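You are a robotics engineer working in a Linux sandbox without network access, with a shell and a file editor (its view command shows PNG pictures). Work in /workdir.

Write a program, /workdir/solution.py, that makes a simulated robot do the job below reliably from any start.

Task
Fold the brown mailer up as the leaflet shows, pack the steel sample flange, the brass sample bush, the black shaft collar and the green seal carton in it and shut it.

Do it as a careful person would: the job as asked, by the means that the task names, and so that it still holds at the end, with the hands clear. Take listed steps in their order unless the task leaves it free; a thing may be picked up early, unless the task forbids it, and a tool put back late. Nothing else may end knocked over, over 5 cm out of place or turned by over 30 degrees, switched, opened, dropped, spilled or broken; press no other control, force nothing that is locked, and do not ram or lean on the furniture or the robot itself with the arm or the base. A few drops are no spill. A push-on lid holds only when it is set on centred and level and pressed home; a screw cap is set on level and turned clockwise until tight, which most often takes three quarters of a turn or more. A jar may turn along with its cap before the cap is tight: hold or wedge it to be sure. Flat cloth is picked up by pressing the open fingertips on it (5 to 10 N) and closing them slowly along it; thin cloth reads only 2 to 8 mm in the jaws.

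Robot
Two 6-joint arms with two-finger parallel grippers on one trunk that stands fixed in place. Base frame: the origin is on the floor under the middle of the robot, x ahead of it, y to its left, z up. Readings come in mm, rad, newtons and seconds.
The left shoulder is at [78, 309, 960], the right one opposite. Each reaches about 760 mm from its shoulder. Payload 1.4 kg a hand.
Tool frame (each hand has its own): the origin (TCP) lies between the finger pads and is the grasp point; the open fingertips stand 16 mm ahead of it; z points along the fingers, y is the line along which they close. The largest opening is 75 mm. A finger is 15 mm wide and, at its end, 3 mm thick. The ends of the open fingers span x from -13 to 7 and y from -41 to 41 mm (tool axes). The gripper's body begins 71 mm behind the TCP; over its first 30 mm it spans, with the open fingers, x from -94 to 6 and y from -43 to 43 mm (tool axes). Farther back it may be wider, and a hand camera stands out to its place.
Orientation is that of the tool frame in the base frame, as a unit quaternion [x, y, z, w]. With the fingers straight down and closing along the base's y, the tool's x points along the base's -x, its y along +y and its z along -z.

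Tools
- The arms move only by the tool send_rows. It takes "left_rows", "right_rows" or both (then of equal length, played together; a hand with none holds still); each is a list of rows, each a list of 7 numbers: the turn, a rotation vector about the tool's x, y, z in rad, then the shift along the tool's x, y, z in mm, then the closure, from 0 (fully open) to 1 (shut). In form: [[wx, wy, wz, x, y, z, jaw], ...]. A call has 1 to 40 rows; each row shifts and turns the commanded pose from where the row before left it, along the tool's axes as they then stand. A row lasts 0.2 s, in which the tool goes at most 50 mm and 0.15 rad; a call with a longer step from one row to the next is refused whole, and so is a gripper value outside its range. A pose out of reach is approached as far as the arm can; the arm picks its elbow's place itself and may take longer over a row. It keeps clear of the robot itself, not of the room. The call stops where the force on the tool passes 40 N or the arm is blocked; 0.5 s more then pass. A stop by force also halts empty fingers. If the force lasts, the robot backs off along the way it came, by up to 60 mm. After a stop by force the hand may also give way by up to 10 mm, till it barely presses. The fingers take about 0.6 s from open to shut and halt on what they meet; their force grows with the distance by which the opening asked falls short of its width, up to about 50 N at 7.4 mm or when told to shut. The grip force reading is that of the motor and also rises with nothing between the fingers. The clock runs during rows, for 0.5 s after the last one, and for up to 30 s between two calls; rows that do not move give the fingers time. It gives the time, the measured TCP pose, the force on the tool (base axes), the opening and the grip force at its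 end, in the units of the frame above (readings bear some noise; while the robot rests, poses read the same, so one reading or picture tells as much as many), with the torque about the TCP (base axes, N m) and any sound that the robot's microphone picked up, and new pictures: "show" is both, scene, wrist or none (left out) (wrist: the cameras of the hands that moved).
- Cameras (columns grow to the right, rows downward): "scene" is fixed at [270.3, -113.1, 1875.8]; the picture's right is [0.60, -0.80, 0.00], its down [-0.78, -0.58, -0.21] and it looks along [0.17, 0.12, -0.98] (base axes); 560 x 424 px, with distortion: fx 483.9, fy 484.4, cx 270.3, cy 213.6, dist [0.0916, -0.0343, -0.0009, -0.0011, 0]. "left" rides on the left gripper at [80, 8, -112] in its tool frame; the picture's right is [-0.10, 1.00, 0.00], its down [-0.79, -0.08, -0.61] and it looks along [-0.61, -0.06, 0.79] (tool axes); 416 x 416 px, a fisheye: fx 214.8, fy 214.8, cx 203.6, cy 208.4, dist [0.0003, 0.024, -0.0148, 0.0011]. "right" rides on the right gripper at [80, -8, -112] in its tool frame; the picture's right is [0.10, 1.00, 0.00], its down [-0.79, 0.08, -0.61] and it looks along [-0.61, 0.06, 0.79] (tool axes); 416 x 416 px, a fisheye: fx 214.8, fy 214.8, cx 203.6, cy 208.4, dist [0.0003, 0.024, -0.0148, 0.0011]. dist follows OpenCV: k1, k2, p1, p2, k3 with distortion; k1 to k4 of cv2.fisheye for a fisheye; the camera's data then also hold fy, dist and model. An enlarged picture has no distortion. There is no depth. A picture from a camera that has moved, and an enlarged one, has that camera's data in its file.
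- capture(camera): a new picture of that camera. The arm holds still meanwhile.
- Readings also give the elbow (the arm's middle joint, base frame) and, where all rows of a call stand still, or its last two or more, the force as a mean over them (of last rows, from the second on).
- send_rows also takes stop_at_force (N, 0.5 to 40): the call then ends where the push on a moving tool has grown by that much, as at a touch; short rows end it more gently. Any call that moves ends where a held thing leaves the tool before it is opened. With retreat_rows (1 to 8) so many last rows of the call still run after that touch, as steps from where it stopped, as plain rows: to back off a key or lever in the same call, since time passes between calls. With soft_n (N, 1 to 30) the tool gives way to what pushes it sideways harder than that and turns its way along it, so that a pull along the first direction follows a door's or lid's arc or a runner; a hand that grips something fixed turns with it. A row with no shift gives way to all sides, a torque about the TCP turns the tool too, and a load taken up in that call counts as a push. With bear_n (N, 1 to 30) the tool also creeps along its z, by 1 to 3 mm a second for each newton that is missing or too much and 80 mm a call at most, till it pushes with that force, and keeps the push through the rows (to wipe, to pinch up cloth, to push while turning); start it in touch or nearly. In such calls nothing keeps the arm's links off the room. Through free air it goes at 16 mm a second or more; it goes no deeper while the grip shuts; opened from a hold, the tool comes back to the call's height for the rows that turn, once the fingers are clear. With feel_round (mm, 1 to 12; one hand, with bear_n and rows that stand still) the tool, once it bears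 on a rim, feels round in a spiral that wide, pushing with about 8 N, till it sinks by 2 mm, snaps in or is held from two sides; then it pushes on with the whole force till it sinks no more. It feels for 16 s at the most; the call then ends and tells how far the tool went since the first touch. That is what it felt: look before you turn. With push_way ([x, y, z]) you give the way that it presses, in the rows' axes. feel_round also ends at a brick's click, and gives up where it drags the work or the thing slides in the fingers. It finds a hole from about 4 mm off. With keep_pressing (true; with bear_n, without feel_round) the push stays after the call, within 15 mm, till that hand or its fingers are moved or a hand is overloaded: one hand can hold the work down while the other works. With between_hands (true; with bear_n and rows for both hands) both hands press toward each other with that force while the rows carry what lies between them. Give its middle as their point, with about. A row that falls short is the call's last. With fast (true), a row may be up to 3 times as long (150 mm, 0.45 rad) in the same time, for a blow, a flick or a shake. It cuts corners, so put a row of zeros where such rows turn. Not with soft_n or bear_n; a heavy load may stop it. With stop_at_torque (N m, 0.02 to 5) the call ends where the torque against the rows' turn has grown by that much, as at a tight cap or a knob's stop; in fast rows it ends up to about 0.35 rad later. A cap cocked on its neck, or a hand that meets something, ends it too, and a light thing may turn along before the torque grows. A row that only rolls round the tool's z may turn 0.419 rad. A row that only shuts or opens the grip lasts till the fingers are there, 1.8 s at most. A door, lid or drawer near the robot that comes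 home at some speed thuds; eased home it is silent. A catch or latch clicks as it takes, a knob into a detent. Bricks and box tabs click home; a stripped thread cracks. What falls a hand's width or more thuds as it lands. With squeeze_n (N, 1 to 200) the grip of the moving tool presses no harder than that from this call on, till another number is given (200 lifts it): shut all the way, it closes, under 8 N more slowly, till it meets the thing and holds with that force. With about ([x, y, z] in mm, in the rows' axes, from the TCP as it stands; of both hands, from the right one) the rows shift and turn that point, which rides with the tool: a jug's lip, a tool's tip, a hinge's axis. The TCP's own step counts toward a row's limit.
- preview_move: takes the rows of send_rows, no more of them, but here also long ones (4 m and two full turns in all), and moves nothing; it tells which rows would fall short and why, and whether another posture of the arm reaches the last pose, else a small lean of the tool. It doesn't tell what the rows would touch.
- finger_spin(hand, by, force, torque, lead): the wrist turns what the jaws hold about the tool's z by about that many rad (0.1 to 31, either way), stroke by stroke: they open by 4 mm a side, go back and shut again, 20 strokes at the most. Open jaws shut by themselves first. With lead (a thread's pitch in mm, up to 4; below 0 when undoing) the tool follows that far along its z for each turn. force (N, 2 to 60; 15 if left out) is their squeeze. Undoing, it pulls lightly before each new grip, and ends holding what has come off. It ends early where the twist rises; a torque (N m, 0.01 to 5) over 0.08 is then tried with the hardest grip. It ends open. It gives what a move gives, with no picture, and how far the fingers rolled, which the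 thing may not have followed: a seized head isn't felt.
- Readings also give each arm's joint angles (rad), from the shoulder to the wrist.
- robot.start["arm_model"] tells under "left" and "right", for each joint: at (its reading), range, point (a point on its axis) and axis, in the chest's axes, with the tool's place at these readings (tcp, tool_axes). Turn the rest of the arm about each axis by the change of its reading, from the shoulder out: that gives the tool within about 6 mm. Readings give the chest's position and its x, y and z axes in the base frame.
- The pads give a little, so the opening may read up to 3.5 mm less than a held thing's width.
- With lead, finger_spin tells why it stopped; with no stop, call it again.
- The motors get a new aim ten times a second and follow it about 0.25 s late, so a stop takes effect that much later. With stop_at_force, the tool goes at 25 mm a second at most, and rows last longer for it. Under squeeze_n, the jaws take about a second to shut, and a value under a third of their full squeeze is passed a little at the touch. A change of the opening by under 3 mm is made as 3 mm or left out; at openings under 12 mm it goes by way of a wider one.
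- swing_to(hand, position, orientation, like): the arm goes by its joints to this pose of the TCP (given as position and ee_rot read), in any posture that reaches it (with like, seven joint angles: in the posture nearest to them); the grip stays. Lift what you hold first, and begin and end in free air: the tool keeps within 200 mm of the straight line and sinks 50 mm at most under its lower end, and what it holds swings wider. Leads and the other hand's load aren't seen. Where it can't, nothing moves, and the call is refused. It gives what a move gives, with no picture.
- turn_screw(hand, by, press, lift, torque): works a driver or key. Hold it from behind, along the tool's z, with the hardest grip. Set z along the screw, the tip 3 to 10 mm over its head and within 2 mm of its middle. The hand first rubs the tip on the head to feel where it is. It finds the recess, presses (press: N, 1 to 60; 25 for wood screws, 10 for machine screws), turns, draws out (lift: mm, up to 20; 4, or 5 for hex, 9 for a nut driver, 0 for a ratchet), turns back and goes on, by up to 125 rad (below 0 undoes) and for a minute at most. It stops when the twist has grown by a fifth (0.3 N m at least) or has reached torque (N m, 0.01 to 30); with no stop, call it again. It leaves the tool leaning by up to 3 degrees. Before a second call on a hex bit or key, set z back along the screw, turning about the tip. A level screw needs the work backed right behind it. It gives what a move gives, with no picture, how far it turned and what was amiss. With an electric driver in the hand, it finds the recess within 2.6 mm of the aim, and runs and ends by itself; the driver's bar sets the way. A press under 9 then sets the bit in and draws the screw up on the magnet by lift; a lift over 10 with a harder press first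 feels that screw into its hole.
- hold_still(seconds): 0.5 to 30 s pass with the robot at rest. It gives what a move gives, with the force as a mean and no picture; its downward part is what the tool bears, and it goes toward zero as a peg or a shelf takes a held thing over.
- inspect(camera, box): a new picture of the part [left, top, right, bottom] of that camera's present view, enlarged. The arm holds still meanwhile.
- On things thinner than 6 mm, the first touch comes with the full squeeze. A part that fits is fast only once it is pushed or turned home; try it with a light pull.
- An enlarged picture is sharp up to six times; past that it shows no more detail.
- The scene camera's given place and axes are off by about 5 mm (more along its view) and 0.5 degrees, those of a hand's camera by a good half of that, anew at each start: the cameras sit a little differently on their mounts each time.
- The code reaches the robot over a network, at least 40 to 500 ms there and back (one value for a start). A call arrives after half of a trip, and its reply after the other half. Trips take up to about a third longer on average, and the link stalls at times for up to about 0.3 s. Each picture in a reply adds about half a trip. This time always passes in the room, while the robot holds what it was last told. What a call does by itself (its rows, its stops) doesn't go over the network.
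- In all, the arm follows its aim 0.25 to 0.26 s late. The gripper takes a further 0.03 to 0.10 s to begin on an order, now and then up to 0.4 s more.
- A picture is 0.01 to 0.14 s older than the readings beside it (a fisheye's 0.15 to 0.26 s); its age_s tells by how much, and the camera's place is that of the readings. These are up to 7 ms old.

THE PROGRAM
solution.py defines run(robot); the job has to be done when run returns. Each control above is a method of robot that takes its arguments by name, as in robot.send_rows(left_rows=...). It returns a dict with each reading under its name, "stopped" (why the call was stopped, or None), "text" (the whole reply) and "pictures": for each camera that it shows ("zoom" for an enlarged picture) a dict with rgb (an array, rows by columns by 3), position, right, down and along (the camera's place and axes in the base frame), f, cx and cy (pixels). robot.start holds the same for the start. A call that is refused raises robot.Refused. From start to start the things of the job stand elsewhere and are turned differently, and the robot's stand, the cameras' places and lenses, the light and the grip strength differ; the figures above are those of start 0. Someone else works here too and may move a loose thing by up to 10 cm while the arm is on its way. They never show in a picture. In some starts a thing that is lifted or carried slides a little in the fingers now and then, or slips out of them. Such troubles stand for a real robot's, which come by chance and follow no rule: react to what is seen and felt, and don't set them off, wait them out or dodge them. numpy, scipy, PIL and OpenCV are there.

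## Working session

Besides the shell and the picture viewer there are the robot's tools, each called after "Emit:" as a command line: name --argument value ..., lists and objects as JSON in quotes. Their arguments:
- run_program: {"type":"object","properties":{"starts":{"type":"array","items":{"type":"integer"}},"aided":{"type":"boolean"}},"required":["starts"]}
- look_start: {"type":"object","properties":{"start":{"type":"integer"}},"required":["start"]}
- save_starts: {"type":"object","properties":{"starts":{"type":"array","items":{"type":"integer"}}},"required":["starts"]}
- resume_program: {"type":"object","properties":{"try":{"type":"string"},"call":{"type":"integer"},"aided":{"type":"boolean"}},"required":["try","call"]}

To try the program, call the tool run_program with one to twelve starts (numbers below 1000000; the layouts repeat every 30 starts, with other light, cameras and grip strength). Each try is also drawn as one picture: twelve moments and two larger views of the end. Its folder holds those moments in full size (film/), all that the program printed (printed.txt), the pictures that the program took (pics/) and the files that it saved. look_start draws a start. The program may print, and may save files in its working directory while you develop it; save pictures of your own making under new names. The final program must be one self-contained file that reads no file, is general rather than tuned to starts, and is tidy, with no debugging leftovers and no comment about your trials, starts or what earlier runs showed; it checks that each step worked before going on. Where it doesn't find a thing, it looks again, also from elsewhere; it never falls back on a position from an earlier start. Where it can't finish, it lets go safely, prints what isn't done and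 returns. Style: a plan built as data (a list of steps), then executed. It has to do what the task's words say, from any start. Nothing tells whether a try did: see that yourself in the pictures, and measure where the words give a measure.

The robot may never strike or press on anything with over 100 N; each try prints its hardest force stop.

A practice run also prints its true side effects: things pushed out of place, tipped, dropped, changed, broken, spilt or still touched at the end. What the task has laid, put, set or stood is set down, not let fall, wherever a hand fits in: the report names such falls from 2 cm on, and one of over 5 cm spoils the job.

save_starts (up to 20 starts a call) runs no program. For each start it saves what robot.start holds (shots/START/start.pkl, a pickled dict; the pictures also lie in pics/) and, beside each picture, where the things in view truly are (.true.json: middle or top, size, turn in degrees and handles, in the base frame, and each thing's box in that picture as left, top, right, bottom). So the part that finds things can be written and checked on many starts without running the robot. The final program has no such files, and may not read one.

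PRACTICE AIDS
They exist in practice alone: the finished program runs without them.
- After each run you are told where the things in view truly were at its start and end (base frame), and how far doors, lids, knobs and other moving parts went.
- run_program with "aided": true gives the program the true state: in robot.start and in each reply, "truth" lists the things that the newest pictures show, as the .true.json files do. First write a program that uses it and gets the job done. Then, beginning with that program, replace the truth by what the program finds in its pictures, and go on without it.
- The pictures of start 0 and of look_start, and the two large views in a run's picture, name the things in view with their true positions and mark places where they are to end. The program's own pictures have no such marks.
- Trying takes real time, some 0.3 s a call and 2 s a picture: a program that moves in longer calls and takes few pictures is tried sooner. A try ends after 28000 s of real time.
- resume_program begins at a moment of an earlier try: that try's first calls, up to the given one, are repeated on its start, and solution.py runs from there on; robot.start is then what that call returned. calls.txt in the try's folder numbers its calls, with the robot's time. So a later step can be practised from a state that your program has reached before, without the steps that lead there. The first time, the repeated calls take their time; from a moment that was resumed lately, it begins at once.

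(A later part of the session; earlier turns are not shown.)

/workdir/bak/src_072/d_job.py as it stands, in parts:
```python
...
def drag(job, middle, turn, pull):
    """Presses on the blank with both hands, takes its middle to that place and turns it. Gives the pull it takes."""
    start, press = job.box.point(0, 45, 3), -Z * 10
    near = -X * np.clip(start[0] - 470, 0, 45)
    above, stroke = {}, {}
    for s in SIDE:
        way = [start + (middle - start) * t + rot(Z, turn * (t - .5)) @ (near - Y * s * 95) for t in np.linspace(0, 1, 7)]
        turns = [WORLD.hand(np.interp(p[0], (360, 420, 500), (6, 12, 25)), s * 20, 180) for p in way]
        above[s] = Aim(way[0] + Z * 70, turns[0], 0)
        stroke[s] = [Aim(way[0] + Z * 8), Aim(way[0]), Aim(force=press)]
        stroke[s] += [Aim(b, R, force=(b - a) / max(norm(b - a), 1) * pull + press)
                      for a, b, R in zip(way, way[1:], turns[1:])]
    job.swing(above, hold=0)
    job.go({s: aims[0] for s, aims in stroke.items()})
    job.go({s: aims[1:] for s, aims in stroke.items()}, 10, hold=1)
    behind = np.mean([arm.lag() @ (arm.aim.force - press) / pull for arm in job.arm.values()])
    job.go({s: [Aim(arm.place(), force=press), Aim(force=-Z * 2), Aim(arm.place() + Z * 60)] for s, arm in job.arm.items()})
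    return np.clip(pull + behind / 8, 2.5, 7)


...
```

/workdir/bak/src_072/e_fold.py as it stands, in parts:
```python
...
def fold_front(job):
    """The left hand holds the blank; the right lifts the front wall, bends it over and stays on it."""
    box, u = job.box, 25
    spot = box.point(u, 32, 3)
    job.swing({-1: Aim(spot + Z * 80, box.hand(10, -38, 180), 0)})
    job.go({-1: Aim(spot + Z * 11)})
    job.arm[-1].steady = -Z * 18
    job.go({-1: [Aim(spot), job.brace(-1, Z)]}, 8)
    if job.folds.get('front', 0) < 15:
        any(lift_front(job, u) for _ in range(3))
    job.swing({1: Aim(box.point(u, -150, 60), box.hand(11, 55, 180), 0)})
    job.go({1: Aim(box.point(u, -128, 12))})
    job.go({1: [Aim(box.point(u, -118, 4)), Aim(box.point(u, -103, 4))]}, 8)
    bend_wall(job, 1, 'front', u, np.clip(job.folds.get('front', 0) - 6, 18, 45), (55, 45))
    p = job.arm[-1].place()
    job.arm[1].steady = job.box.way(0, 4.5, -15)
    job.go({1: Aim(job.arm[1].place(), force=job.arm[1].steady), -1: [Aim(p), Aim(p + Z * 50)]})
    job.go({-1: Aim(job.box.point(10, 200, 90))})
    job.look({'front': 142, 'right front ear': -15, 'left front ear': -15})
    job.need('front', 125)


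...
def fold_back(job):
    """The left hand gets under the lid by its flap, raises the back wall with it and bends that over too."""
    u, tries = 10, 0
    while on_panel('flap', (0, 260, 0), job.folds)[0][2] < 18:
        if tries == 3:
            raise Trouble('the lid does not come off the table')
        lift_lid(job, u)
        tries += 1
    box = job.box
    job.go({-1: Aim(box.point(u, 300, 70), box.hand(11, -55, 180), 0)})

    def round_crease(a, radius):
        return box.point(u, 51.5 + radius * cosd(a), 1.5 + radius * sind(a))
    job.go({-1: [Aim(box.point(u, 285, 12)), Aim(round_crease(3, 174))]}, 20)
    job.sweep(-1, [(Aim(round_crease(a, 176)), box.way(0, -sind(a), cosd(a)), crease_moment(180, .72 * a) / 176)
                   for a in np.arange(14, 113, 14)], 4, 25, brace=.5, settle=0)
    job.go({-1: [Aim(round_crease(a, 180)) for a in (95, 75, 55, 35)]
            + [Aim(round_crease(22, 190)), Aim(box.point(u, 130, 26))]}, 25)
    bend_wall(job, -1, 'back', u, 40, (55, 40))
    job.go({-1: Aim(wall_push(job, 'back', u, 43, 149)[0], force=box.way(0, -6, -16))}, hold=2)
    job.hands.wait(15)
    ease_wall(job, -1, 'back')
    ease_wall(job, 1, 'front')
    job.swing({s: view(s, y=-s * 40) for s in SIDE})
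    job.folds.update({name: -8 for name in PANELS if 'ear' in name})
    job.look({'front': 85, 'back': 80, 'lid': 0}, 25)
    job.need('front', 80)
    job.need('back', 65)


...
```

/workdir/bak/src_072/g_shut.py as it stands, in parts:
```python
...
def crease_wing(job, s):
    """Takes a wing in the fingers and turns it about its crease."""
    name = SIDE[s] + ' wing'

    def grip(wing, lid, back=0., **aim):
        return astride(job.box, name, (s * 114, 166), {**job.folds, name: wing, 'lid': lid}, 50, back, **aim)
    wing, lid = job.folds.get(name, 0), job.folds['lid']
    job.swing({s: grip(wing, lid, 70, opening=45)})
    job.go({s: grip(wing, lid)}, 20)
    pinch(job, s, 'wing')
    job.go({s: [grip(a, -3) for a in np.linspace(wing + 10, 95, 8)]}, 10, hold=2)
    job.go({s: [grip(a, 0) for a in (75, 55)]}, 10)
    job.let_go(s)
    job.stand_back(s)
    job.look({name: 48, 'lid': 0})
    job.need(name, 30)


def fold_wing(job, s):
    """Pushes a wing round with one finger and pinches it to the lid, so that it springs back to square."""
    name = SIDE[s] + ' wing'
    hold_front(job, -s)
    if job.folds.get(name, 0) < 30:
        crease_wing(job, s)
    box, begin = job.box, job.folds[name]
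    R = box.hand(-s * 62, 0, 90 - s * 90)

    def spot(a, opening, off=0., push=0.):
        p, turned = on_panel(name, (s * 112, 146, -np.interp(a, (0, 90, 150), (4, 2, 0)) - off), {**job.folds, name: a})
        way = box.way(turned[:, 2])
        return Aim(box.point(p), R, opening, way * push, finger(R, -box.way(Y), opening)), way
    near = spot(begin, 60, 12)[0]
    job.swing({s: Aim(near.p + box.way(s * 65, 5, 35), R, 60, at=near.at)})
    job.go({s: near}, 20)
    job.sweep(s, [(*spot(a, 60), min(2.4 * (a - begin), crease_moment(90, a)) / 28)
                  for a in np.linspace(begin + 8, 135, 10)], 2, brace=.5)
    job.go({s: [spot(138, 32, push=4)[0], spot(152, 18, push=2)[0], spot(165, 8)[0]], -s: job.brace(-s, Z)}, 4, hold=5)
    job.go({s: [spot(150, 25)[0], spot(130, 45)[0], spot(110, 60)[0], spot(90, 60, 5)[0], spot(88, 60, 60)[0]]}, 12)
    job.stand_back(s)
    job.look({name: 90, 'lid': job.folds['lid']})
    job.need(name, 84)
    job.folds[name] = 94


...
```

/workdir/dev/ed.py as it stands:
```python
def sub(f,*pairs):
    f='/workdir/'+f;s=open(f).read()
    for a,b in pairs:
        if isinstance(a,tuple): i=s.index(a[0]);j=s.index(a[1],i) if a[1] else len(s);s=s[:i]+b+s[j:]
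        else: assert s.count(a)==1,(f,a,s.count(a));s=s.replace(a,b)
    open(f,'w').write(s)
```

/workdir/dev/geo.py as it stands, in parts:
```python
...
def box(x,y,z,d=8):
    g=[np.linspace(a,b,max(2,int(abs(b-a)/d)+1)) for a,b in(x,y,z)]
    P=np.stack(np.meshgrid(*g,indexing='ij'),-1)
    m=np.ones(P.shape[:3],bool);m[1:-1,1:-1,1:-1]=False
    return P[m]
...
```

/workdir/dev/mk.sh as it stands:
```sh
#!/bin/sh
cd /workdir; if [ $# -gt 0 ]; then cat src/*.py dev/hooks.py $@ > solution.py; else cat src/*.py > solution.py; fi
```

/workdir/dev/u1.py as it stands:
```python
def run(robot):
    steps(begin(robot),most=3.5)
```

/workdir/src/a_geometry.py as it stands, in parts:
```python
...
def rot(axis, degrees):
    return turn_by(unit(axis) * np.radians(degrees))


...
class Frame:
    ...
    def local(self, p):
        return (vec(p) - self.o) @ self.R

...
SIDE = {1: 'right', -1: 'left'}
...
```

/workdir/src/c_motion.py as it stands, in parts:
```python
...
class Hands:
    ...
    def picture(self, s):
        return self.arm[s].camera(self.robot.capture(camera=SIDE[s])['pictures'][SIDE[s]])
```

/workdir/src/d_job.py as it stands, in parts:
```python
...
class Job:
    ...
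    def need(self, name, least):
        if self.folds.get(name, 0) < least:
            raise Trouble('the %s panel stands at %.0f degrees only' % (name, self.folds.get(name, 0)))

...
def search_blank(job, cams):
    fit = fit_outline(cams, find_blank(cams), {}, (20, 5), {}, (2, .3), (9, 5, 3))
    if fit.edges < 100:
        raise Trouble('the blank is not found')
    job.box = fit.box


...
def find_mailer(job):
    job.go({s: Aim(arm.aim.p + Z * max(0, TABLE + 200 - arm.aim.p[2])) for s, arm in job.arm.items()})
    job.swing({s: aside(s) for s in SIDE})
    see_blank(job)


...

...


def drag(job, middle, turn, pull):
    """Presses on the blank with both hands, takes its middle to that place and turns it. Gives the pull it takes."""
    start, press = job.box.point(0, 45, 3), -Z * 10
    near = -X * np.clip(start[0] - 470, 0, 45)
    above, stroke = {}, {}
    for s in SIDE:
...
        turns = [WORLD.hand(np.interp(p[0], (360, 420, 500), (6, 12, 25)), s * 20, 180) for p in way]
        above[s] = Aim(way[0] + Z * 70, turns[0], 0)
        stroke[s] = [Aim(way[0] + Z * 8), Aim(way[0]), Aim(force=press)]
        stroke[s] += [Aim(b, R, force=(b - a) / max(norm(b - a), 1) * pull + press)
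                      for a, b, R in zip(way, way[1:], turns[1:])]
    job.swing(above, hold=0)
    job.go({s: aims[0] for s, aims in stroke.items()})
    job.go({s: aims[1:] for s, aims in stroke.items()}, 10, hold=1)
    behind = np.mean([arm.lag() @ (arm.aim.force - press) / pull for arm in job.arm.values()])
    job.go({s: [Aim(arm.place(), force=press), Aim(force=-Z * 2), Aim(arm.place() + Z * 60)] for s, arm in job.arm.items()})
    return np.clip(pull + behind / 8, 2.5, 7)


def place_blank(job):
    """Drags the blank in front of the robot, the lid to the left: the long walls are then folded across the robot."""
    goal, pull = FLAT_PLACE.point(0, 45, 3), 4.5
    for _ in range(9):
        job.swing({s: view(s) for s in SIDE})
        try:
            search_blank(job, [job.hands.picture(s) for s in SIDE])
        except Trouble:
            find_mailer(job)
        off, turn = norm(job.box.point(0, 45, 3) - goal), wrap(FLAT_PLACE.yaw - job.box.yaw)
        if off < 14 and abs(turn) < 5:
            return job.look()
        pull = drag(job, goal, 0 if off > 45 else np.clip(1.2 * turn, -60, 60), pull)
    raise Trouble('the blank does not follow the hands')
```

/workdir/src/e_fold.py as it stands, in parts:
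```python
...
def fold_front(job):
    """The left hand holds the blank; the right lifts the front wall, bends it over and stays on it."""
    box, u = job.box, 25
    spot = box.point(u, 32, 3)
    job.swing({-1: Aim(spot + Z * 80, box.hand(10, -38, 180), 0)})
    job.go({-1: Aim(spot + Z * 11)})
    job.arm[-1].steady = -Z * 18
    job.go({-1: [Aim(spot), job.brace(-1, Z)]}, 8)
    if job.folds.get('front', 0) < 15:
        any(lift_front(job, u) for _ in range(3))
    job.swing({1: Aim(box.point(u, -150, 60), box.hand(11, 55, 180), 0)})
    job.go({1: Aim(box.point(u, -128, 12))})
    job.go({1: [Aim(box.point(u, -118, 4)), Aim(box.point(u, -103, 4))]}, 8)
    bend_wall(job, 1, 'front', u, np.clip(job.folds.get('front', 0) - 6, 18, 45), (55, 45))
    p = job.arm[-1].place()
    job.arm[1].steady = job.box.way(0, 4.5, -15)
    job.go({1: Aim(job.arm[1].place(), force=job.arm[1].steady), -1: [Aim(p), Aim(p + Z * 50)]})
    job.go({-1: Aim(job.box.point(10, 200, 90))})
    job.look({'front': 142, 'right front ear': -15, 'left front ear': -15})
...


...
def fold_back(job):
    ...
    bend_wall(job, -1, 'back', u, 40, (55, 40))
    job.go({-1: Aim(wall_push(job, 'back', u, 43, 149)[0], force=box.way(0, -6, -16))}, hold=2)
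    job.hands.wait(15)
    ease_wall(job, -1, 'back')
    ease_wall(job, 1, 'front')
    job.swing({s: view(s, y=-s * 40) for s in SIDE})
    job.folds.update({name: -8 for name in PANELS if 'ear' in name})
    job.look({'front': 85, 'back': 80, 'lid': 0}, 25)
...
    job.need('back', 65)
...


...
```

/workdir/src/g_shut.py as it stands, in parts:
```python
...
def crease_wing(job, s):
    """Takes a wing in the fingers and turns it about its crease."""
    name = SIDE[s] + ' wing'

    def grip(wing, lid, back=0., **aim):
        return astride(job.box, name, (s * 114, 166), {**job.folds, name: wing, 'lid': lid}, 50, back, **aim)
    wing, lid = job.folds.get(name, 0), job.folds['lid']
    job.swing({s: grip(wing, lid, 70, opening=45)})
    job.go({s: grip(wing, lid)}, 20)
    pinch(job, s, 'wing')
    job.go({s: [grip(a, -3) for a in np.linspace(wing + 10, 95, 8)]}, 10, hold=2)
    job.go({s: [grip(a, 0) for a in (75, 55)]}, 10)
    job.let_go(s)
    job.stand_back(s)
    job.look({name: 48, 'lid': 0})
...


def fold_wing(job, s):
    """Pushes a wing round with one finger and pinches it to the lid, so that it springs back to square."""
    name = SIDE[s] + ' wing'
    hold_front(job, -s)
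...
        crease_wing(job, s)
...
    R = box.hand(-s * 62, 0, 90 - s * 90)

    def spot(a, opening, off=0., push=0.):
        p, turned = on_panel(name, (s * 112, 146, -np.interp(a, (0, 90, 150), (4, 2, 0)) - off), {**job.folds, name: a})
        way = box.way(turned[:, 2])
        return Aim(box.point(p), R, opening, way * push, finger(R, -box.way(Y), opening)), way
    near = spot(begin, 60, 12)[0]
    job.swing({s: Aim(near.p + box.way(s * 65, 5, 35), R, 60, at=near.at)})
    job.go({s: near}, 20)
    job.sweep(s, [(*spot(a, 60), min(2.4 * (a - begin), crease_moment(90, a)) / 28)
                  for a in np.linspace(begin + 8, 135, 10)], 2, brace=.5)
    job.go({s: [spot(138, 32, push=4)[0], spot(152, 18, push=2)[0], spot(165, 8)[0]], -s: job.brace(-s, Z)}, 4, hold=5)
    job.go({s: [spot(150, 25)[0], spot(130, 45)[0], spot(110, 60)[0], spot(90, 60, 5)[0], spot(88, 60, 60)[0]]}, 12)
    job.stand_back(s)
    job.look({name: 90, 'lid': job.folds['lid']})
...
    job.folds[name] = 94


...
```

```bash
cd /workdir && python3 - <<'E'
import sys; sys.path.insert(0,'dev')
from ed import sub
sub('src/d_job.py',
('''def drag(job, middle, turn, pull):''','''def off_slots(box, p):
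    """How far a point lies from the two slots in the base, where a fingertip would stick."""
    u, v, _ = np.abs(box.local(p))
    return np.hypot(u - 87, max(v - 13, 0))


def drag(job, middle, turn, pull):'''),
('''        way = [start + (middle - start) * t + rot(Z, turn * (t - .5)) @ (near - Y * s * 95) for t in np.linspace(0, 1, 7)]
''','''        spoke = max((rot(Z, -turn / 2) @ (near - Y * s * reach) for reach in (95, 125, 65)),
                    key=lambda spoke: min(off_slots(job.box, start + spoke), 28))
        way = [start + (middle - start) * t + rot(Z, turn * t) @ spoke for t in np.linspace(0, 1, 7)]
'''),
('''        search_blank(job, [job.hands.picture(s) for s in SIDE])
        off, turn''','''        try:
            search_blank(job, [job.hands.picture(s) for s in SIDE])
        except Trouble:
            find_mailer(job)
        off, turn'''))
sub('src/e_fold.py',("job.need('front', 125)","job.need('front', 120)"),("    job.need('front', 80)\n    job.need('back', 65)\n","    job.need('front', 66)\n    job.need('back', 65)\n    job.folds['front'] = max(job.folds['front'], 83)\n"))
sub('src/g_shut.py',("    job.need(name, 30)\n","    job.need(name, 20)\n"),("if job.folds.get(name, 0) < 30:","if job.folds.get(name, 0) < 20:"),("box, begin = job.box, job.folds[name]","box, begin = job.box, max(job.folds[name], 34)"),("job.need(name, 84)","job.need(name, 74)"))
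E
tail -3 src/d_job.py | cat -A | cut -c1-60; GAP=24 J=.3 python3 dev/dry2.py dev/u1.py 14 | tail -2; sed -n 1,40p dev/dry2.py | cut -c1-220
```

```text
        pull = drag(job, goal, 0 if off > 45 else np.clip(1.
    raise Trouble('the blank does not follow the hands')$
$
The mailer is folded, packed and shut.
== c3 t0 end
# dry2.py script [start] [-v]: kinematic dry run of src + hooks + script; prints worst margins per step (or per call with -v)
import sys,json,glob,pickle
sys.path.insert(0,'/workdir/dev')
import geo
from scipy.spatial import cKDTree
DRY=True
for f in sorted(glob.glob('/workdir/src/*.py'))+['/workdir/dev/hooks.py']: exec(compile(open(f).read(),f,'exec'))
def seg(a,b,n=12): return a+np.linspace(0,1,n)[:,None]*(b-a)
RAD=np.r_[[60]*12,[47]*12,[47]*12]
def links(P): return np.vstack([seg(P[2],P[3]),seg(P[3],P[4]),seg(P[4],P[5])])
def guard(Pa,Pb): return (np.linalg.norm(links(Pa)[:,None]-links(Pb)[None],axis=2)-RAD[:,None]-RAD[None]).min()
_H={}
def cloud(h,jaw):
    k=(h,round(jaw*15))
    if k not in _H:
        H=geo.hand(h,k[1]/15);f=H['fing'];g=37.5*(1-k[1]/15);t=np.interp(-f[:,2],[-16,5,20,48],[3,7,12,24]);f[1::4,1]=-g-0*t[1::4];f[2::4,1]=g+t[2::4];f[3::4,1]=-g-t[3::4]
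        _H[k]=np.vstack(list(H.values())+[geo.cyl((-44,0,-135),(-44,0,-200),38)])
    return _H[k]
_M=geo.cyl((0,0,-30),(0,0,93),30)
def motor(a,q):
    p,R,P,W=a.nominal(q+np.radians(a.flaws[:6]));c5=p+R@vec(-44,0,-166);w=unit(P[4]-c5)
    return np.vstack([c5+_M@axes(w,P[3]-c5).T,geo.cyl(P[3]-W[3]*38,P[3]+W[3]*38,33,12)])+a.flaws[6:9]
def panel_gap(P,ang):
    o={}
    for n,(R,t) in folded(ang).items():
        Q=(P-t)@R;poly=PANELS[n].outline;lo,hi=poly.min(0),poly.max(0)
        Q=Q[(np.abs(Q[:,2])<30)&(Q[:,:2]>lo-25).all(1)&(Q[:,:2]<hi+25).all(1)]
        if not len(Q): continue
        e=np.roll(poly,-1,0)-poly;r=Q[:,None,:2]-poly[None]
        s=np.clip((r*e).sum(2)/(e*e).sum(1),0,1);d=np.linalg.norm(r-s[...,None]*e,axis=2).min(1)
        c=e[:,0]*r[...,1]-e[:,1]*r[...,0];ins=(c>=0).all(1)|(c<=0).all(1)
        o[n]=np.hypot(np.where(ins,0,d),Q[:,2]-1.5).min()-1.5
    return o
GAP=float(__import__('os').environ.get('GAP',8));V='-v' in sys.argv;LOW=[];worst={}
class Fake:
    Refused=KeyboardInterrupt
    def __init__(s,n):
        s.start=pickle.load(open(f'/workdir/shots/{n}/start.pkl','rb'));s.start['truth']=[x for c in ('left','right','scene') for x in json.load(open(f'/workdir/shots/{n}/pics/000_{c}.true.json'))['things']]
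    def capture(s,camera): return s.start
def _dry_send(self,poses,hold,**kw):
```

```bash
cd /workdir && sh dev/mk.sh dev/u1.py && mkdir -p bak/src_073 && cp src/*.py bak/src_073/
```

```text
(no output)
```

Emit:
run_program --starts '[84,87,33,34,35,36,38,39,41,49,50,52]' --aided true

```text
start 84: the program ran to its end; ended at 1099 s after 600 calls; force stops 0; side effects: none; picture: runs/073_start84/film.png
truly, at the start (base frame, mm): brown mailer middle [473.0, -49.0, 721.0], turned -91.0 degrees; steel sample flange middle [593.0, 198.0, 729.0], turned -28.0 degrees; brown mailer inside top [477.0, -49.0, 723.0], turned -91.0 degrees; brass sample bush middle [677.0, 139.0, 730.0], turned -61.0 degrees; black shaft collar middle [437.0, -379.0, 729.0], turned -39.0 degrees; green seal carton middle [636.0, -343.0, 729.0], turned -45.0 degrees; brown mailer right front ear middle [392.0, -161.0, 721.0], turned to -0.0 degrees (shut 90.0, open 0.0); brown mailer right wall top middle [470.0, -204.0, 721.0], turned to -0.0 degrees (shut 90.0, open 0.0); brown mailer right inner wall middle [470.0, -236.0, 721.0], turned to -0.0 degrees (shut 90.0, open 0.0); brown mailer right outer wall middle [471.0, -172.0, 721.0], turned to -0.0 degrees (shut 90.0, open 0.0); brown mailer front wall middle [392.0, -48.0, 721.0], turned to 0.0 degrees (shut 90.0, open 0.0); brown mailer right back ear middle [550.0, -163.0, 721.0], turned to 0.0 degrees (shut 90.0, open 0.0); brown mailer back wall middle [553.0, -50.0, 721.0], turned to -0.0 degrees (shut 90.0, open 0.0); brown mailer left front ear middle [395.0, 64.0, 721.0], turned to -0.0 degrees (shut 90.0, open 0.0); brown mailer right lid wing middle [631.0, -155.0, 721.0], turned to 0.0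 degrees (shut 90.0, open 0.0); brown mailer left outer wall middle [474.0, 73.0, 721.0], turned to -0.0 degrees (shut 90.0, open 0.0)
truly, at the end (base frame, mm): brown mailer left wall top middle [411.0, 105.0, 779.0], turned to 91.8 degrees (shut 90.0, open 0.0); brown mailer right wall top middle [406.0, -76.0, 779.0], turned to 91.8 degrees (shut 90.0, open 0.0); brown mailer left lid wing middle [412.0, 96.0, 756.0], turned to 91.9 degrees (shut 90.0, open 0.0); brown mailer right lid wing middle [407.0, -67.0, 756.0], turned to 92.4 degrees (shut 90.0, open 0.0); brown mailer left outer wall middle [411.0, 108.0, 751.0], turned to 89.5 degrees (shut 90.0, open 0.0); brown mailer left inner wall middle [411.0, 101.0, 751.0], turned to 87.5 degrees (shut 90.0, open 0.0); brown mailer right outer wall middle [406.0, -79.0, 751.0], turned to 89.5 degrees (shut 90.0, open 0.0); brown mailer right inner wall middle [406.0, -72.0, 751.0], turned to 87.5 degrees (shut 90.0, open 0.0); brown mailer lid middle [409.0, 15.0, 777.0], turned to 91.4 degrees (shut 90.0, open 0.0); brown mailer front wall middle [357.0, 16.0, 750.0], turned to 89.1 degrees (shut 90.0, open 0.0); brown mailer tuck flap middle [360.0, 16.0, 749.0], turned to 88.2 degrees (shut 90.0, open 0.0); brown mailer back wall middle [459.0, 13.0, 751.0], turned to 91.3 degrees (shut 90.0, open 0.0)
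truly, parts that move: brown mailer right front ear turns from 90 (shut) to 0 (open) degrees: -0 at the start, -9.4 to 160.4 on the way, 89.5 at the end; brown mailer right wall top turns from 90 (shut) to 0 (open) degrees: -0 at the start, -0 to 95 on the way, 91.8 at the end; brown mailer right inner wall turns from 90 (shut) to 0 (open) degrees: -0 at the start, -0 to 109.5 on the way, 87.5 at the end; brown mailer right outer wall turns from 90 (shut) to 0 (open) degrees: -0 at the start, -0 to 90.5 on the way, 89.5 at the end; brown mailer front wall turns from 90 (shut) to 0 (open) degrees: 0 at the start, 0 to 141.1 on the way, 89.1 at the end; brown mailer right back ear turns from 90 (shut) to 0 (open) degrees: 0 at the start, -13.4 to 142.1 on the way, 89.4 at the end; brown mailer back wall turns from 90 (shut) to 0 (open) degrees: -0 at the start, -0.2 to 142.6 on the way, 91.3 at the end; brown mailer left front ear turns from 90 (shut) to 0 (open) degrees: -0 at the start, -9.4 to 160.8 on the way, 89.5 at the end
Could not pack the green seal carton: the green seal carton is not in the fingers.
The mailer is folded, packed and shut.

start 87: the program ran to its end; ended at 1036 s after 585 calls; force stops 0; side effects: none; picture: runs/073_start87/film.png
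truly, at the start (base frame, mm): brown mailer middle [396.0, 22.0, 721.0], turned 65.0 degrees; steel sample flange middle [309.0, 255.0, 729.0], turned 63.0 degrees; brown mailer inside top [392.0, 24.0, 723.0], turned 65.0 degrees; brass sample bush middle [511.0, 339.0, 730.0], turned 103.0 degrees; black shaft collar middle [335.0, -333.0, 729.0], turned 163.0 degrees; green seal carton middle [541.0, -326.0, 729.0], turned -6.0 degrees; brown mailer right back ear middle [371.0, 157.0, 721.0], turned to 0.0 degrees (shut 90.0, open 0.0); brown mailer right lid wing middle [294.0, 183.0, 721.0], turned to 0.0 degrees (shut 90.0, open 0.0); brown mailer right outer wall middle [447.0, 133.0, 721.0], turned to -0.0 degrees (shut 90.0, open 0.0); brown mailer right wall top middle [461.0, 163.0, 721.0], turned to -0.0 degrees (shut 90.0, open 0.0); brown mailer right inner wall middle [474.0, 191.0, 721.0], turned to -0.0 degrees (shut 90.0, open 0.0); brown mailer back wall middle [323.0, 56.0, 721.0], turned to -0.0 degrees (shut 90.0, open 0.0); brown mailer lid middle [251.0, 89.0, 721.0], turned to -0.0 degrees (shut 90.0, open 0.0); brown mailer left inner wall middle [317.0, -147.0, 721.0], turned to -0.0 degrees (shut 90.0, open 0.0); brown mailer left wall top middle [331.0, -118.0, 721.0], turned to -0.0 degrees (shut 90.0, open 0.0); brown mailer left outer wall middle [344.0, -89.0, 721.0], turned to -0.0 degrees (shut 90.0, open 0.0)
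truly, at the end (base frame, mm): brown mailer left wall top middle [403.0, 111.0, 779.0], turned to 91.4 degrees (shut 90.0, open 0.0); brown mailer right wall top middle [398.0, -70.0, 779.0], turned to 91.6 degrees (shut 90.0, open 0.0); brown mailer left lid wing middle [404.0, 101.0, 756.0], turned to 93.0 degrees (shut 90.0, open 0.0); brown mailer left inner wall middle [403.0, 107.0, 751.0], turned to 87.8 degrees (shut 90.0, open 0.0); brown mailer left outer wall middle [403.0, 114.0, 751.0], turned to 89.5 degrees (shut 90.0, open 0.0); brown mailer right lid wing middle [399.0, -60.0, 756.0], turned to 93.6 degrees (shut 90.0, open 0.0); brown mailer lid middle [401.0, 21.0, 777.0], turned to 91.4 degrees (shut 90.0, open 0.0); brown mailer right outer wall middle [397.0, -73.0, 751.0], turned to 89.5 degrees (shut 90.0, open 0.0); brown mailer right inner wall middle [398.0, -66.0, 751.0], turned to 87.7 degrees (shut 90.0, open 0.0); brown mailer front wall middle [349.0, 22.0, 750.0], turned to 89.1 degrees (shut 90.0, open 0.0); brown mailer back wall middle [451.0, 19.0, 751.0], turned to 91.3 degrees (shut 90.0, open 0.0); leaflet middle [782.0, -131.0, 853.0], turned -89.0 degrees
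truly, parts that move: brown mailer right back ear turns from 90 (shut) to 0 (open) degrees: 0 at the start, -11.5 to 164.5 on the way, 89.4 at the end; brown mailer right lid wing turns from 90 (shut) to 0 (open) degrees: 0 at the start, -2.6 to 172 on the way, 93.6 at the end; brown mailer right outer wall turns from 90 (shut) to 0 (open) degrees: -0 at the start, -0 to 90.6 on the way, 89.5 at the end; brown mailer right wall top turns from 90 (shut) to 0 (open) degrees: -0 at the start, -0 to 98 on the way, 91.6 at the end; brown mailer right inner wall turns from 90 (shut) to 0 (open) degrees: -0 at the start, -0 to 112.1 on the way, 87.7 at the end; brown mailer back wall turns from 90 (shut) to 0 (open) degrees: -0 at the start, -0 to 141.7 on the way, 91.3 at the end; brown mailer lid turns from 90 (shut) to 0 (open) degrees: -0 at the start, -16 to 91.4 on the way, 91.4 at the end; brown mailer left inner wall turns from 90 (shut) to 0 (open) degrees: -0 at the start, -0 to 109.1 on the way, 87.8 at the end
The mailer is folded, packed and shut.

start 33: the program ran to its end; ended at 1170 s after 577 calls; force stops 0; side effects: none; picture: runs/073_start33/film.png
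truly, at the start (base frame, mm): brown mailer middle [387.0, 27.0, 721.0], turned -90.0 degrees; steel sample flange middle [505.0, 419.0, 729.0], turned 58.0 degrees; brown mailer inside top [391.0, 27.0, 723.0], turned -90.0 degrees; brass sample bush middle [330.0, 317.0, 730.0], turned 64.0 degrees; black shaft collar middle [581.0, -182.0, 729.0], turned 97.0 degrees; green seal carton middle [406.0, -259.0, 729.0], turned -142.0 degrees; brown mailer right front ear middle [308.0, -85.0, 721.0], turned to -0.0 degrees (shut 90.0, open 0.0); brown mailer right outer wall middle [387.0, -95.0, 721.0], turned to -0.0 degrees (shut 90.0, open 0.0); brown mailer right wall top middle [387.0, -128.0, 721.0], turned to -0.0 degrees (shut 90.0, open 0.0); brown mailer right inner wall middle [387.0, -159.0, 721.0], turned to -0.0 degrees (shut 90.0, open 0.0); brown mailer left front ear middle [309.0, 140.0, 721.0], turned to -0.0 degrees (shut 90.0, open 0.0); brown mailer front wall middle [307.0, 28.0, 721.0], turned to 0.0 degrees (shut 90.0, open 0.0); brown mailer left outer wall middle [388.0, 150.0, 721.0], turned to -0.0 degrees (shut 90.0, open 0.0); brown mailer left wall top middle [388.0, 182.0, 721.0], turned to -0.0 degrees (shut 90.0, open 0.0); brown mailer right back ear middle [466.0, -85.0, 721.0], turned to 0.0 degrees (shut 90.0, open 0.0); brown mailer left inner wall middle [388.0, 214.0, 721.0], turned to -0.0 degrees (shut 90.0, open 0.0)
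truly, at the end (base frame, mm): brown mailer left wall top middle [393.0, 104.0, 779.0], turned to 91.6 degrees (shut 90.0, open 0.0); brown mailer right wall top middle [396.0, -76.0, 779.0], turned to 91.2 degrees (shut 90.0, open 0.0); brown mailer left lid wing middle [394.0, 95.0, 756.0], turned to 94.3 degrees (shut 90.0, open 0.0); brown mailer left outer wall middle [393.0, 108.0, 751.0], turned to 89.5 degrees (shut 90.0, open 0.0); brown mailer left inner wall middle [393.0, 101.0, 751.0], turned to 87.7 degrees (shut 90.0, open 0.0); brown mailer right lid wing middle [397.0, -66.0, 756.0], turned to 94.5 degrees (shut 90.0, open 0.0); brown mailer right outer wall middle [396.0, -79.0, 751.0], turned to 89.5 degrees (shut 90.0, open 0.0); brown mailer right inner wall middle [396.0, -72.0, 751.0], turned to 88.1 degrees (shut 90.0, open 0.0); brown mailer lid middle [395.0, 14.0, 777.0], turned to 91.4 degrees (shut 90.0, open 0.0); brown mailer front wall middle [343.0, 13.0, 750.0], turned to 89.1 degrees (shut 90.0, open 0.0); brown mailer back wall middle [445.0, 15.0, 751.0], turned to 91.3 degrees (shut 90.0, open 0.0); leaflet middle [784.0, -45.0, 853.0], turned -103.0 degrees
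truly, parts that move: brown mailer right front ear turns from 90 (shut) to 0 (open) degrees: -0 at the start, -9.5 to 161.7 on the way, 89.4 at the end; brown mailer right outer wall turns from 90 (shut) to 0 (open) degrees: -0 at the start, -0 to 90.5 on the way, 89.5 at the end; brown mailer right wall top turns from 90 (shut) to 0 (open) degrees: -0 at the start, -0 to 94.7 on the way, 91.2 at the end; brown mailer right inner wall turns from 90 (shut) to 0 (open) degrees: -0 at the start, -0 to 111.9 on the way, 88.1 at the end; brown mailer left front ear turns from 90 (shut) to 0 (open) degrees: -0 at the start, -9.5 to 161.2 on the way, 89.4 at the end; brown mailer front wall turns from 90 (shut) to 0 (open) degrees: 0 at the start, 0 to 141.1 on the way, 89.1 at the end; brown mailer left outer wall turns from 90 (shut) to 0 (open) degrees: -0 at the start, -0 to 90.5 on the way, 89.5 at the end; brown mailer left wall top turns from 90 (shut) to 0 (open) degrees: -0 at the start, -0 to 98.6 on the way, 91.6 at the end
The mailer is folded, packed and shut.

start 34: the program ran to its end; ended at 437 s after 225 calls; force stops 0; side effects: sample box right inner is still touched; picture: runs/073_start34/film.png
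truly, at the start (base frame, mm): brown mailer middle [459.0, -147.0, 721.0], turned -102.0 degrees; steel sample flange middle [440.0, 139.0, 729.0], turned -24.0 degrees; brown mailer inside top [463.0, -148.0, 723.0], turned -102.0 degrees; brass sample bush middle [657.0, 74.0, 730.0], turned -63.0 degrees; black shaft collar middle [589.0, -423.0, 729.0], turned -118.0 degrees; green seal carton middle [576.0, -513.0, 729.0], turned -82.0 degrees; brown mailer left front ear middle [404.0, -21.0, 721.0], turned to -0.0 degrees (shut 90.0, open 0.0); brown mailer front wall middle [380.0, -131.0, 721.0], turned to 0.0 degrees (shut 90.0, open 0.0); brown mailer left outer wall middle [484.0, -27.0, 721.0], turned to -0.0 degrees (shut 90.0, open 0.0); brown mailer left wall top middle [490.0, 5.0, 721.0], turned to -0.0 degrees (shut 90.0, open 0.0); brown mailer left inner wall middle [497.0, 36.0, 721.0], turned to -0.0 degrees (shut 90.0, open 0.0); brown mailer right front ear middle [359.0, -241.0, 721.0], turned to -0.0 degrees (shut 90.0, open 0.0); brown mailer left back ear middle [559.0, -53.0, 721.0], turned to 0.0 degrees (shut 90.0, open 0.0); brown mailer back wall middle [538.0, -163.0, 721.0], turned to -0.0 degrees (shut 90.0, open 0.0); brown mailer right outer wall middle [434.0, -267.0, 721.0], turned to -0.0 degrees (shut 90.0, open 0.0); brown mailer right inner wall middle [421.0, -329.0, 721.0], turned to -0.0 degrees (shut 90.0, open 0.0)
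truly, at the end (base frame, mm): brown mailer middle [313.0, -2.0, 82.0], turned -165.0 degrees; steel sample flange middle [391.0, 457.0, 729.0], turned -10.0 degrees; brass sample bush middle [479.0, 453.0, 730.0], turned -71.0 degrees; black shaft collar middle [589.0, -423.0, 729.0], turned -118.0 degrees; green seal carton middle [576.0, -513.0, 729.0], turned -82.0 degrees
truly, parts that move: brown mailer left front ear turns from 90 (shut) to 0 (open) degrees: -0 at the start, -7.1 to 0.1 on the way, -1.2 at the end; brown mailer front wall turns from 90 (shut) to 0 (open) degrees: 0 at the start, 0 to 139.8 on the way, 81.8 at the end; brown mailer left outer wall turns from 90 (shut) to 0 (open) degrees: -0 at the start, -0.2 to 0.1 on the way, -0.2 at the end; brown mailer left wall top turns from 90 (shut) to 0 (open) degrees: -0 at the start, -0 to 0.4 on the way, 0.4 at the end; brown mailer left inner wall turns from 90 (shut) to 0 (open) degrees: -0 at the start, -0 to -0 on the way, -0 at the end; brown mailer right front ear turns from 90 (shut) to 0 (open) degrees: -0 at the start, -7.1 to 0.3 on the way, -1.2 at the end; brown mailer left back ear turns from 90 (shut) to 0 (open) degrees: 0 at the start, 0 to 1.1 on the way, 1.1 at the end; brown mailer back wall turns from 90 (shut) to 0 (open) degrees: -0 at the start, -0.1 to 12.1 on the way, -0.1 at the end
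Could not clear the left of the table: the steel sample flange is not in the fingers.
Could not clear the left of the table: the steel sample flange is not in the fingers.
Could not clear the left of the table: the steel sample flange is not in the fingers.
Could not fold the back wall up: the mailer is not seen where it should be.
Could not stand clear: the mailer is not seen where it should be.
Could not stand clear: the mailer is not seen where it should be.

start 35: the program ran to its end; ended at 1282 s after 600 calls; force stops 0; side effects: none; picture: runs/073_start35/film.png
truly, at the start (base frame, mm): brown mailer middle [381.0, 29.0, 721.0], turned -103.0 degrees; steel sample flange middle [369.0, 367.0, 729.0], turned -158.0 degrees; brown mailer inside top [385.0, 28.0, 723.0], turned -103.0 degrees; brass sample bush middle [642.0, 194.0, 730.0], turned 106.0 degrees; black shaft collar middle [421.0, -310.0, 729.0], turned -79.0 degrees; green seal carton middle [534.0, -273.0, 729.0], turned -59.0 degrees; brown mailer left front ear middle [329.0, 156.0, 721.0], turned to -0.0 degrees (shut 90.0, open 0.0); brown mailer left wall top middle [416.0, 179.0, 721.0], turned to -0.0 degrees (shut 90.0, open 0.0); brown mailer left inner wall middle [423.0, 210.0, 721.0], turned to -0.0 degrees (shut 90.0, open 0.0); brown mailer left outer wall middle [409.0, 148.0, 721.0], turned to -0.0 degrees (shut 90.0, open 0.0); brown mailer right wall top middle [345.0, -122.0, 721.0], turned to -0.0 degrees (shut 90.0, open 0.0); brown mailer right inner wall middle [338.0, -153.0, 721.0], turned to -0.0 degrees (shut 90.0, open 0.0); brown mailer right outer wall middle [353.0, -91.0, 721.0], turned to -0.0 degrees (shut 90.0, open 0.0);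 brown mailer right front ear middle [278.0, -63.0, 721.0], turned to -0.0 degrees (shut 90.0, open 0.0); brown mailer left back ear middle [483.0, 120.0, 721.0], turned to 0.0 degrees (shut 90.0, open 0.0); brown mailer front wall middle [303.0, 47.0, 721.0], turned to 0.0 degrees (shut 90.0, open 0.0)
truly, at the end (base frame, mm): brown mailer left wall top middle [391.0, 111.0, 779.0], turned to 91.3 degrees (shut 90.0, open 0.0); brown mailer right wall top middle [394.0, -70.0, 779.0], turned to 91.4 degrees (shut 90.0, open 0.0); brown mailer left lid wing middle [392.0, 101.0, 756.0], turned to 94.6 degrees (shut 90.0, open 0.0); brown mailer left inner wall middle [391.0, 107.0, 751.0], turned to 88.0 degrees (shut 90.0, open 0.0); brown mailer left outer wall middle [391.0, 114.0, 751.0], turned to 89.5 degrees (shut 90.0, open 0.0); brown mailer right lid wing middle [395.0, -60.0, 756.0], turned to 94.9 degrees (shut 90.0, open 0.0); brown mailer right outer wall middle [394.0, -73.0, 751.0], turned to 89.5 degrees (shut 90.0, open 0.0); brown mailer right inner wall middle [394.0, -66.0, 751.0], turned to 87.9 degrees (shut 90.0, open 0.0); brown mailer lid middle [393.0, 20.0, 777.0], turned to 91.4 degrees (shut 90.0, open 0.0); brown mailer front wall middle [341.0, 20.0, 750.0], turned to 89.1 degrees (shut 90.0, open 0.0); brown mailer tuck flap middle [344.0, 20.0, 749.0], turned to 88.2 degrees (shut 90.0, open 0.0); brown mailer back wall middle [443.0, 21.0, 751.0], turned to 91.3 degrees (shut 90.0, open 0.0)
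truly, parts that move: brown mailer left front ear turns from 90 (shut) to 0 (open) degrees: -0 at the start, -24.3 to 160.7 on the way, 89.5 at the end; brown mailer left wall top turns from 90 (shut) to 0 (open) degrees: -0 at the start, -0 to 98.4 on the way, 91.3 at the end; brown mailer left inner wall turns from 90 (shut) to 0 (open) degrees: -0 at the start, -0 to 111.7 on the way, 88 at the end; brown mailer left outer wall turns from 90 (shut) to 0 (open) degrees: -0 at the start, -0 to 90.5 on the way, 89.5 at the end; brown mailer right wall top turns from 90 (shut) to 0 (open) degrees: -0 at the start, -0 to 98.3 on the way, 91.4 at the end; brown mailer right inner wall turns from 90 (shut) to 0 (open) degrees: -0 at the start, -0 to 109.1 on the way, 87.9 at the end; brown mailer right outer wall turns from 90 (shut) to 0 (open) degrees: -0 at the start, -0 to 90.5 on the way, 89.5 at the end; brown mailer right front ear turns from 90 (shut) to 0 (open) degrees: -0 at the start, -24.3 to 161.5 on the way, 89.5 at the end
Could not clear the right of the table: the black shaft collar is not in the fingers.
The mailer is folded, packed and shut.

start 36: the program ran to its end; ended at 1146 s after 586 calls; force stops 0; side effects: none; picture: runs/073_start36/film.png
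truly, at the start (base frame, mm): brown mailer middle [418.0, -70.0, 721.0], turned -97.0 degrees; steel sample flange middle [386.0, 281.0, 729.0], turned 176.0 degrees; brown mailer inside top [422.0, -71.0, 723.0], turned -97.0 degrees; brass sample bush middle [548.0, 138.0, 730.0], turned -7.0 degrees; black shaft collar middle [586.0, -376.0, 729.0], turned 172.0 degrees; green seal carton middle [610.0, -284.0, 729.0], turned 77.0 degrees; brown mailer right front ear middle [325.0, -172.0, 721.0], turned to -0.0 degrees (shut 90.0, open 0.0); brown mailer front wall middle [339.0, -60.0, 721.0], turned to 0.0 degrees (shut 90.0, open 0.0); brown mailer right outer wall middle [402.0, -192.0, 721.0], turned to -0.0 degrees (shut 90.0, open 0.0); brown mailer right wall top middle [398.0, -224.0, 721.0], turned to -0.0 degrees (shut 90.0, open 0.0); brown mailer right inner wall middle [394.0, -255.0, 721.0], turned to -0.0 degrees (shut 90.0, open 0.0); brown mailer left front ear middle [354.0, 51.0, 721.0], turned to -0.0 degrees (shut 90.0, open 0.0); brown mailer right back ear middle [482.0, -192.0, 721.0], turned to 0.0 degrees (shut 90.0, open 0.0); brown mailer back wall middle [498.0, -81.0, 721.0], turned to -0.0 degrees (shut 90.0, open 0.0); brown mailer left outer wall middle [434.0, 51.0, 721.0], turned to -0.0 degrees (shut 90.0, open 0.0); brown mailer left wall top middle [438.0, 83.0, 721.0], turned to -0.0 degrees (shut 90.0, open 0.0)
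truly, at the end (base frame, mm): brown mailer right wall top middle [403.0, -86.0, 779.0], turned to 90.9 degrees (shut 90.0, open 0.0); brown mailer left wall top middle [406.0, 94.0, 779.0], turned to 91.8 degrees (shut 90.0, open 0.0); brown mailer right lid wing middle [404.0, -77.0, 756.0], turned to 93.3 degrees (shut 90.0, open 0.0); brown mailer right outer wall middle [403.0, -89.0, 751.0], turned to 89.5 degrees (shut 90.0, open 0.0); brown mailer left lid wing middle [407.0, 85.0, 756.0], turned to 93.7 degrees (shut 90.0, open 0.0); brown mailer right inner wall middle [403.0, -82.0, 751.0], turned to 88.4 degrees (shut 90.0, open 0.0); brown mailer left outer wall middle [406.0, 98.0, 751.0], turned to 89.5 degrees (shut 90.0, open 0.0); brown mailer left inner wall middle [406.0, 90.0, 751.0], turned to 87.5 degrees (shut 90.0, open 0.0); brown mailer lid middle [405.0, 4.0, 777.0], turned to 91.4 degrees (shut 90.0, open 0.0); brown mailer front wall middle [352.0, 5.0, 750.0], turned to 89.2 degrees (shut 90.0, open 0.0); brown mailer tuck flap middle [355.0, 5.0, 749.0], turned to 88.2 degrees (shut 90.0, open 0.0); brown mailer back wall middle [455.0, 3.0, 751.0], turned to 91.3 degrees (shut 90.0, open 0.0)
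truly, parts that move: brown mailer right front ear turns from 90 (shut) to 0 (open) degrees: -0 at the start, -12.7 to 161 on the way, 89.4 at the end; brown mailer front wall turns from 90 (shut) to 0 (open) degrees: 0 at the start, 0 to 142.5 on the way, 89.2 at the end; brown mailer right outer wall turns from 90 (shut) to 0 (open) degrees: -0 at the start, -0 to 90.5 on the way, 89.5 at the end; brown mailer right wall top turns from 90 (shut) to 0 (open) degrees: -0 at the start, -0 to 97.7 on the way, 90.9 at the end; brown mailer right inner wall turns from 90 (shut) to 0 (open) degrees: -0 at the start, -0.1 to 109.2 on the way, 88.4 at the end; brown mailer left front ear turns from 90 (shut) to 0 (open) degrees: -0 at the start, -12.7 to 161.6 on the way, 89.4 at the end; brown mailer right back ear turns from 90 (shut) to 0 (open) degrees: 0 at the start, -14.1 to 142.7 on the way, 89.4 at the end; brown mailer back wall turns from 90 (shut) to 0 (open) degrees: -0 at the start, -0 to 142.9 on the way, 91.3 at the end
The mailer is folded, packed and shut.

start 38: the program ran to its end; ended at 1259 s after 608 calls; force stops 0; side effects: none; picture: runs/073_start38/film.png
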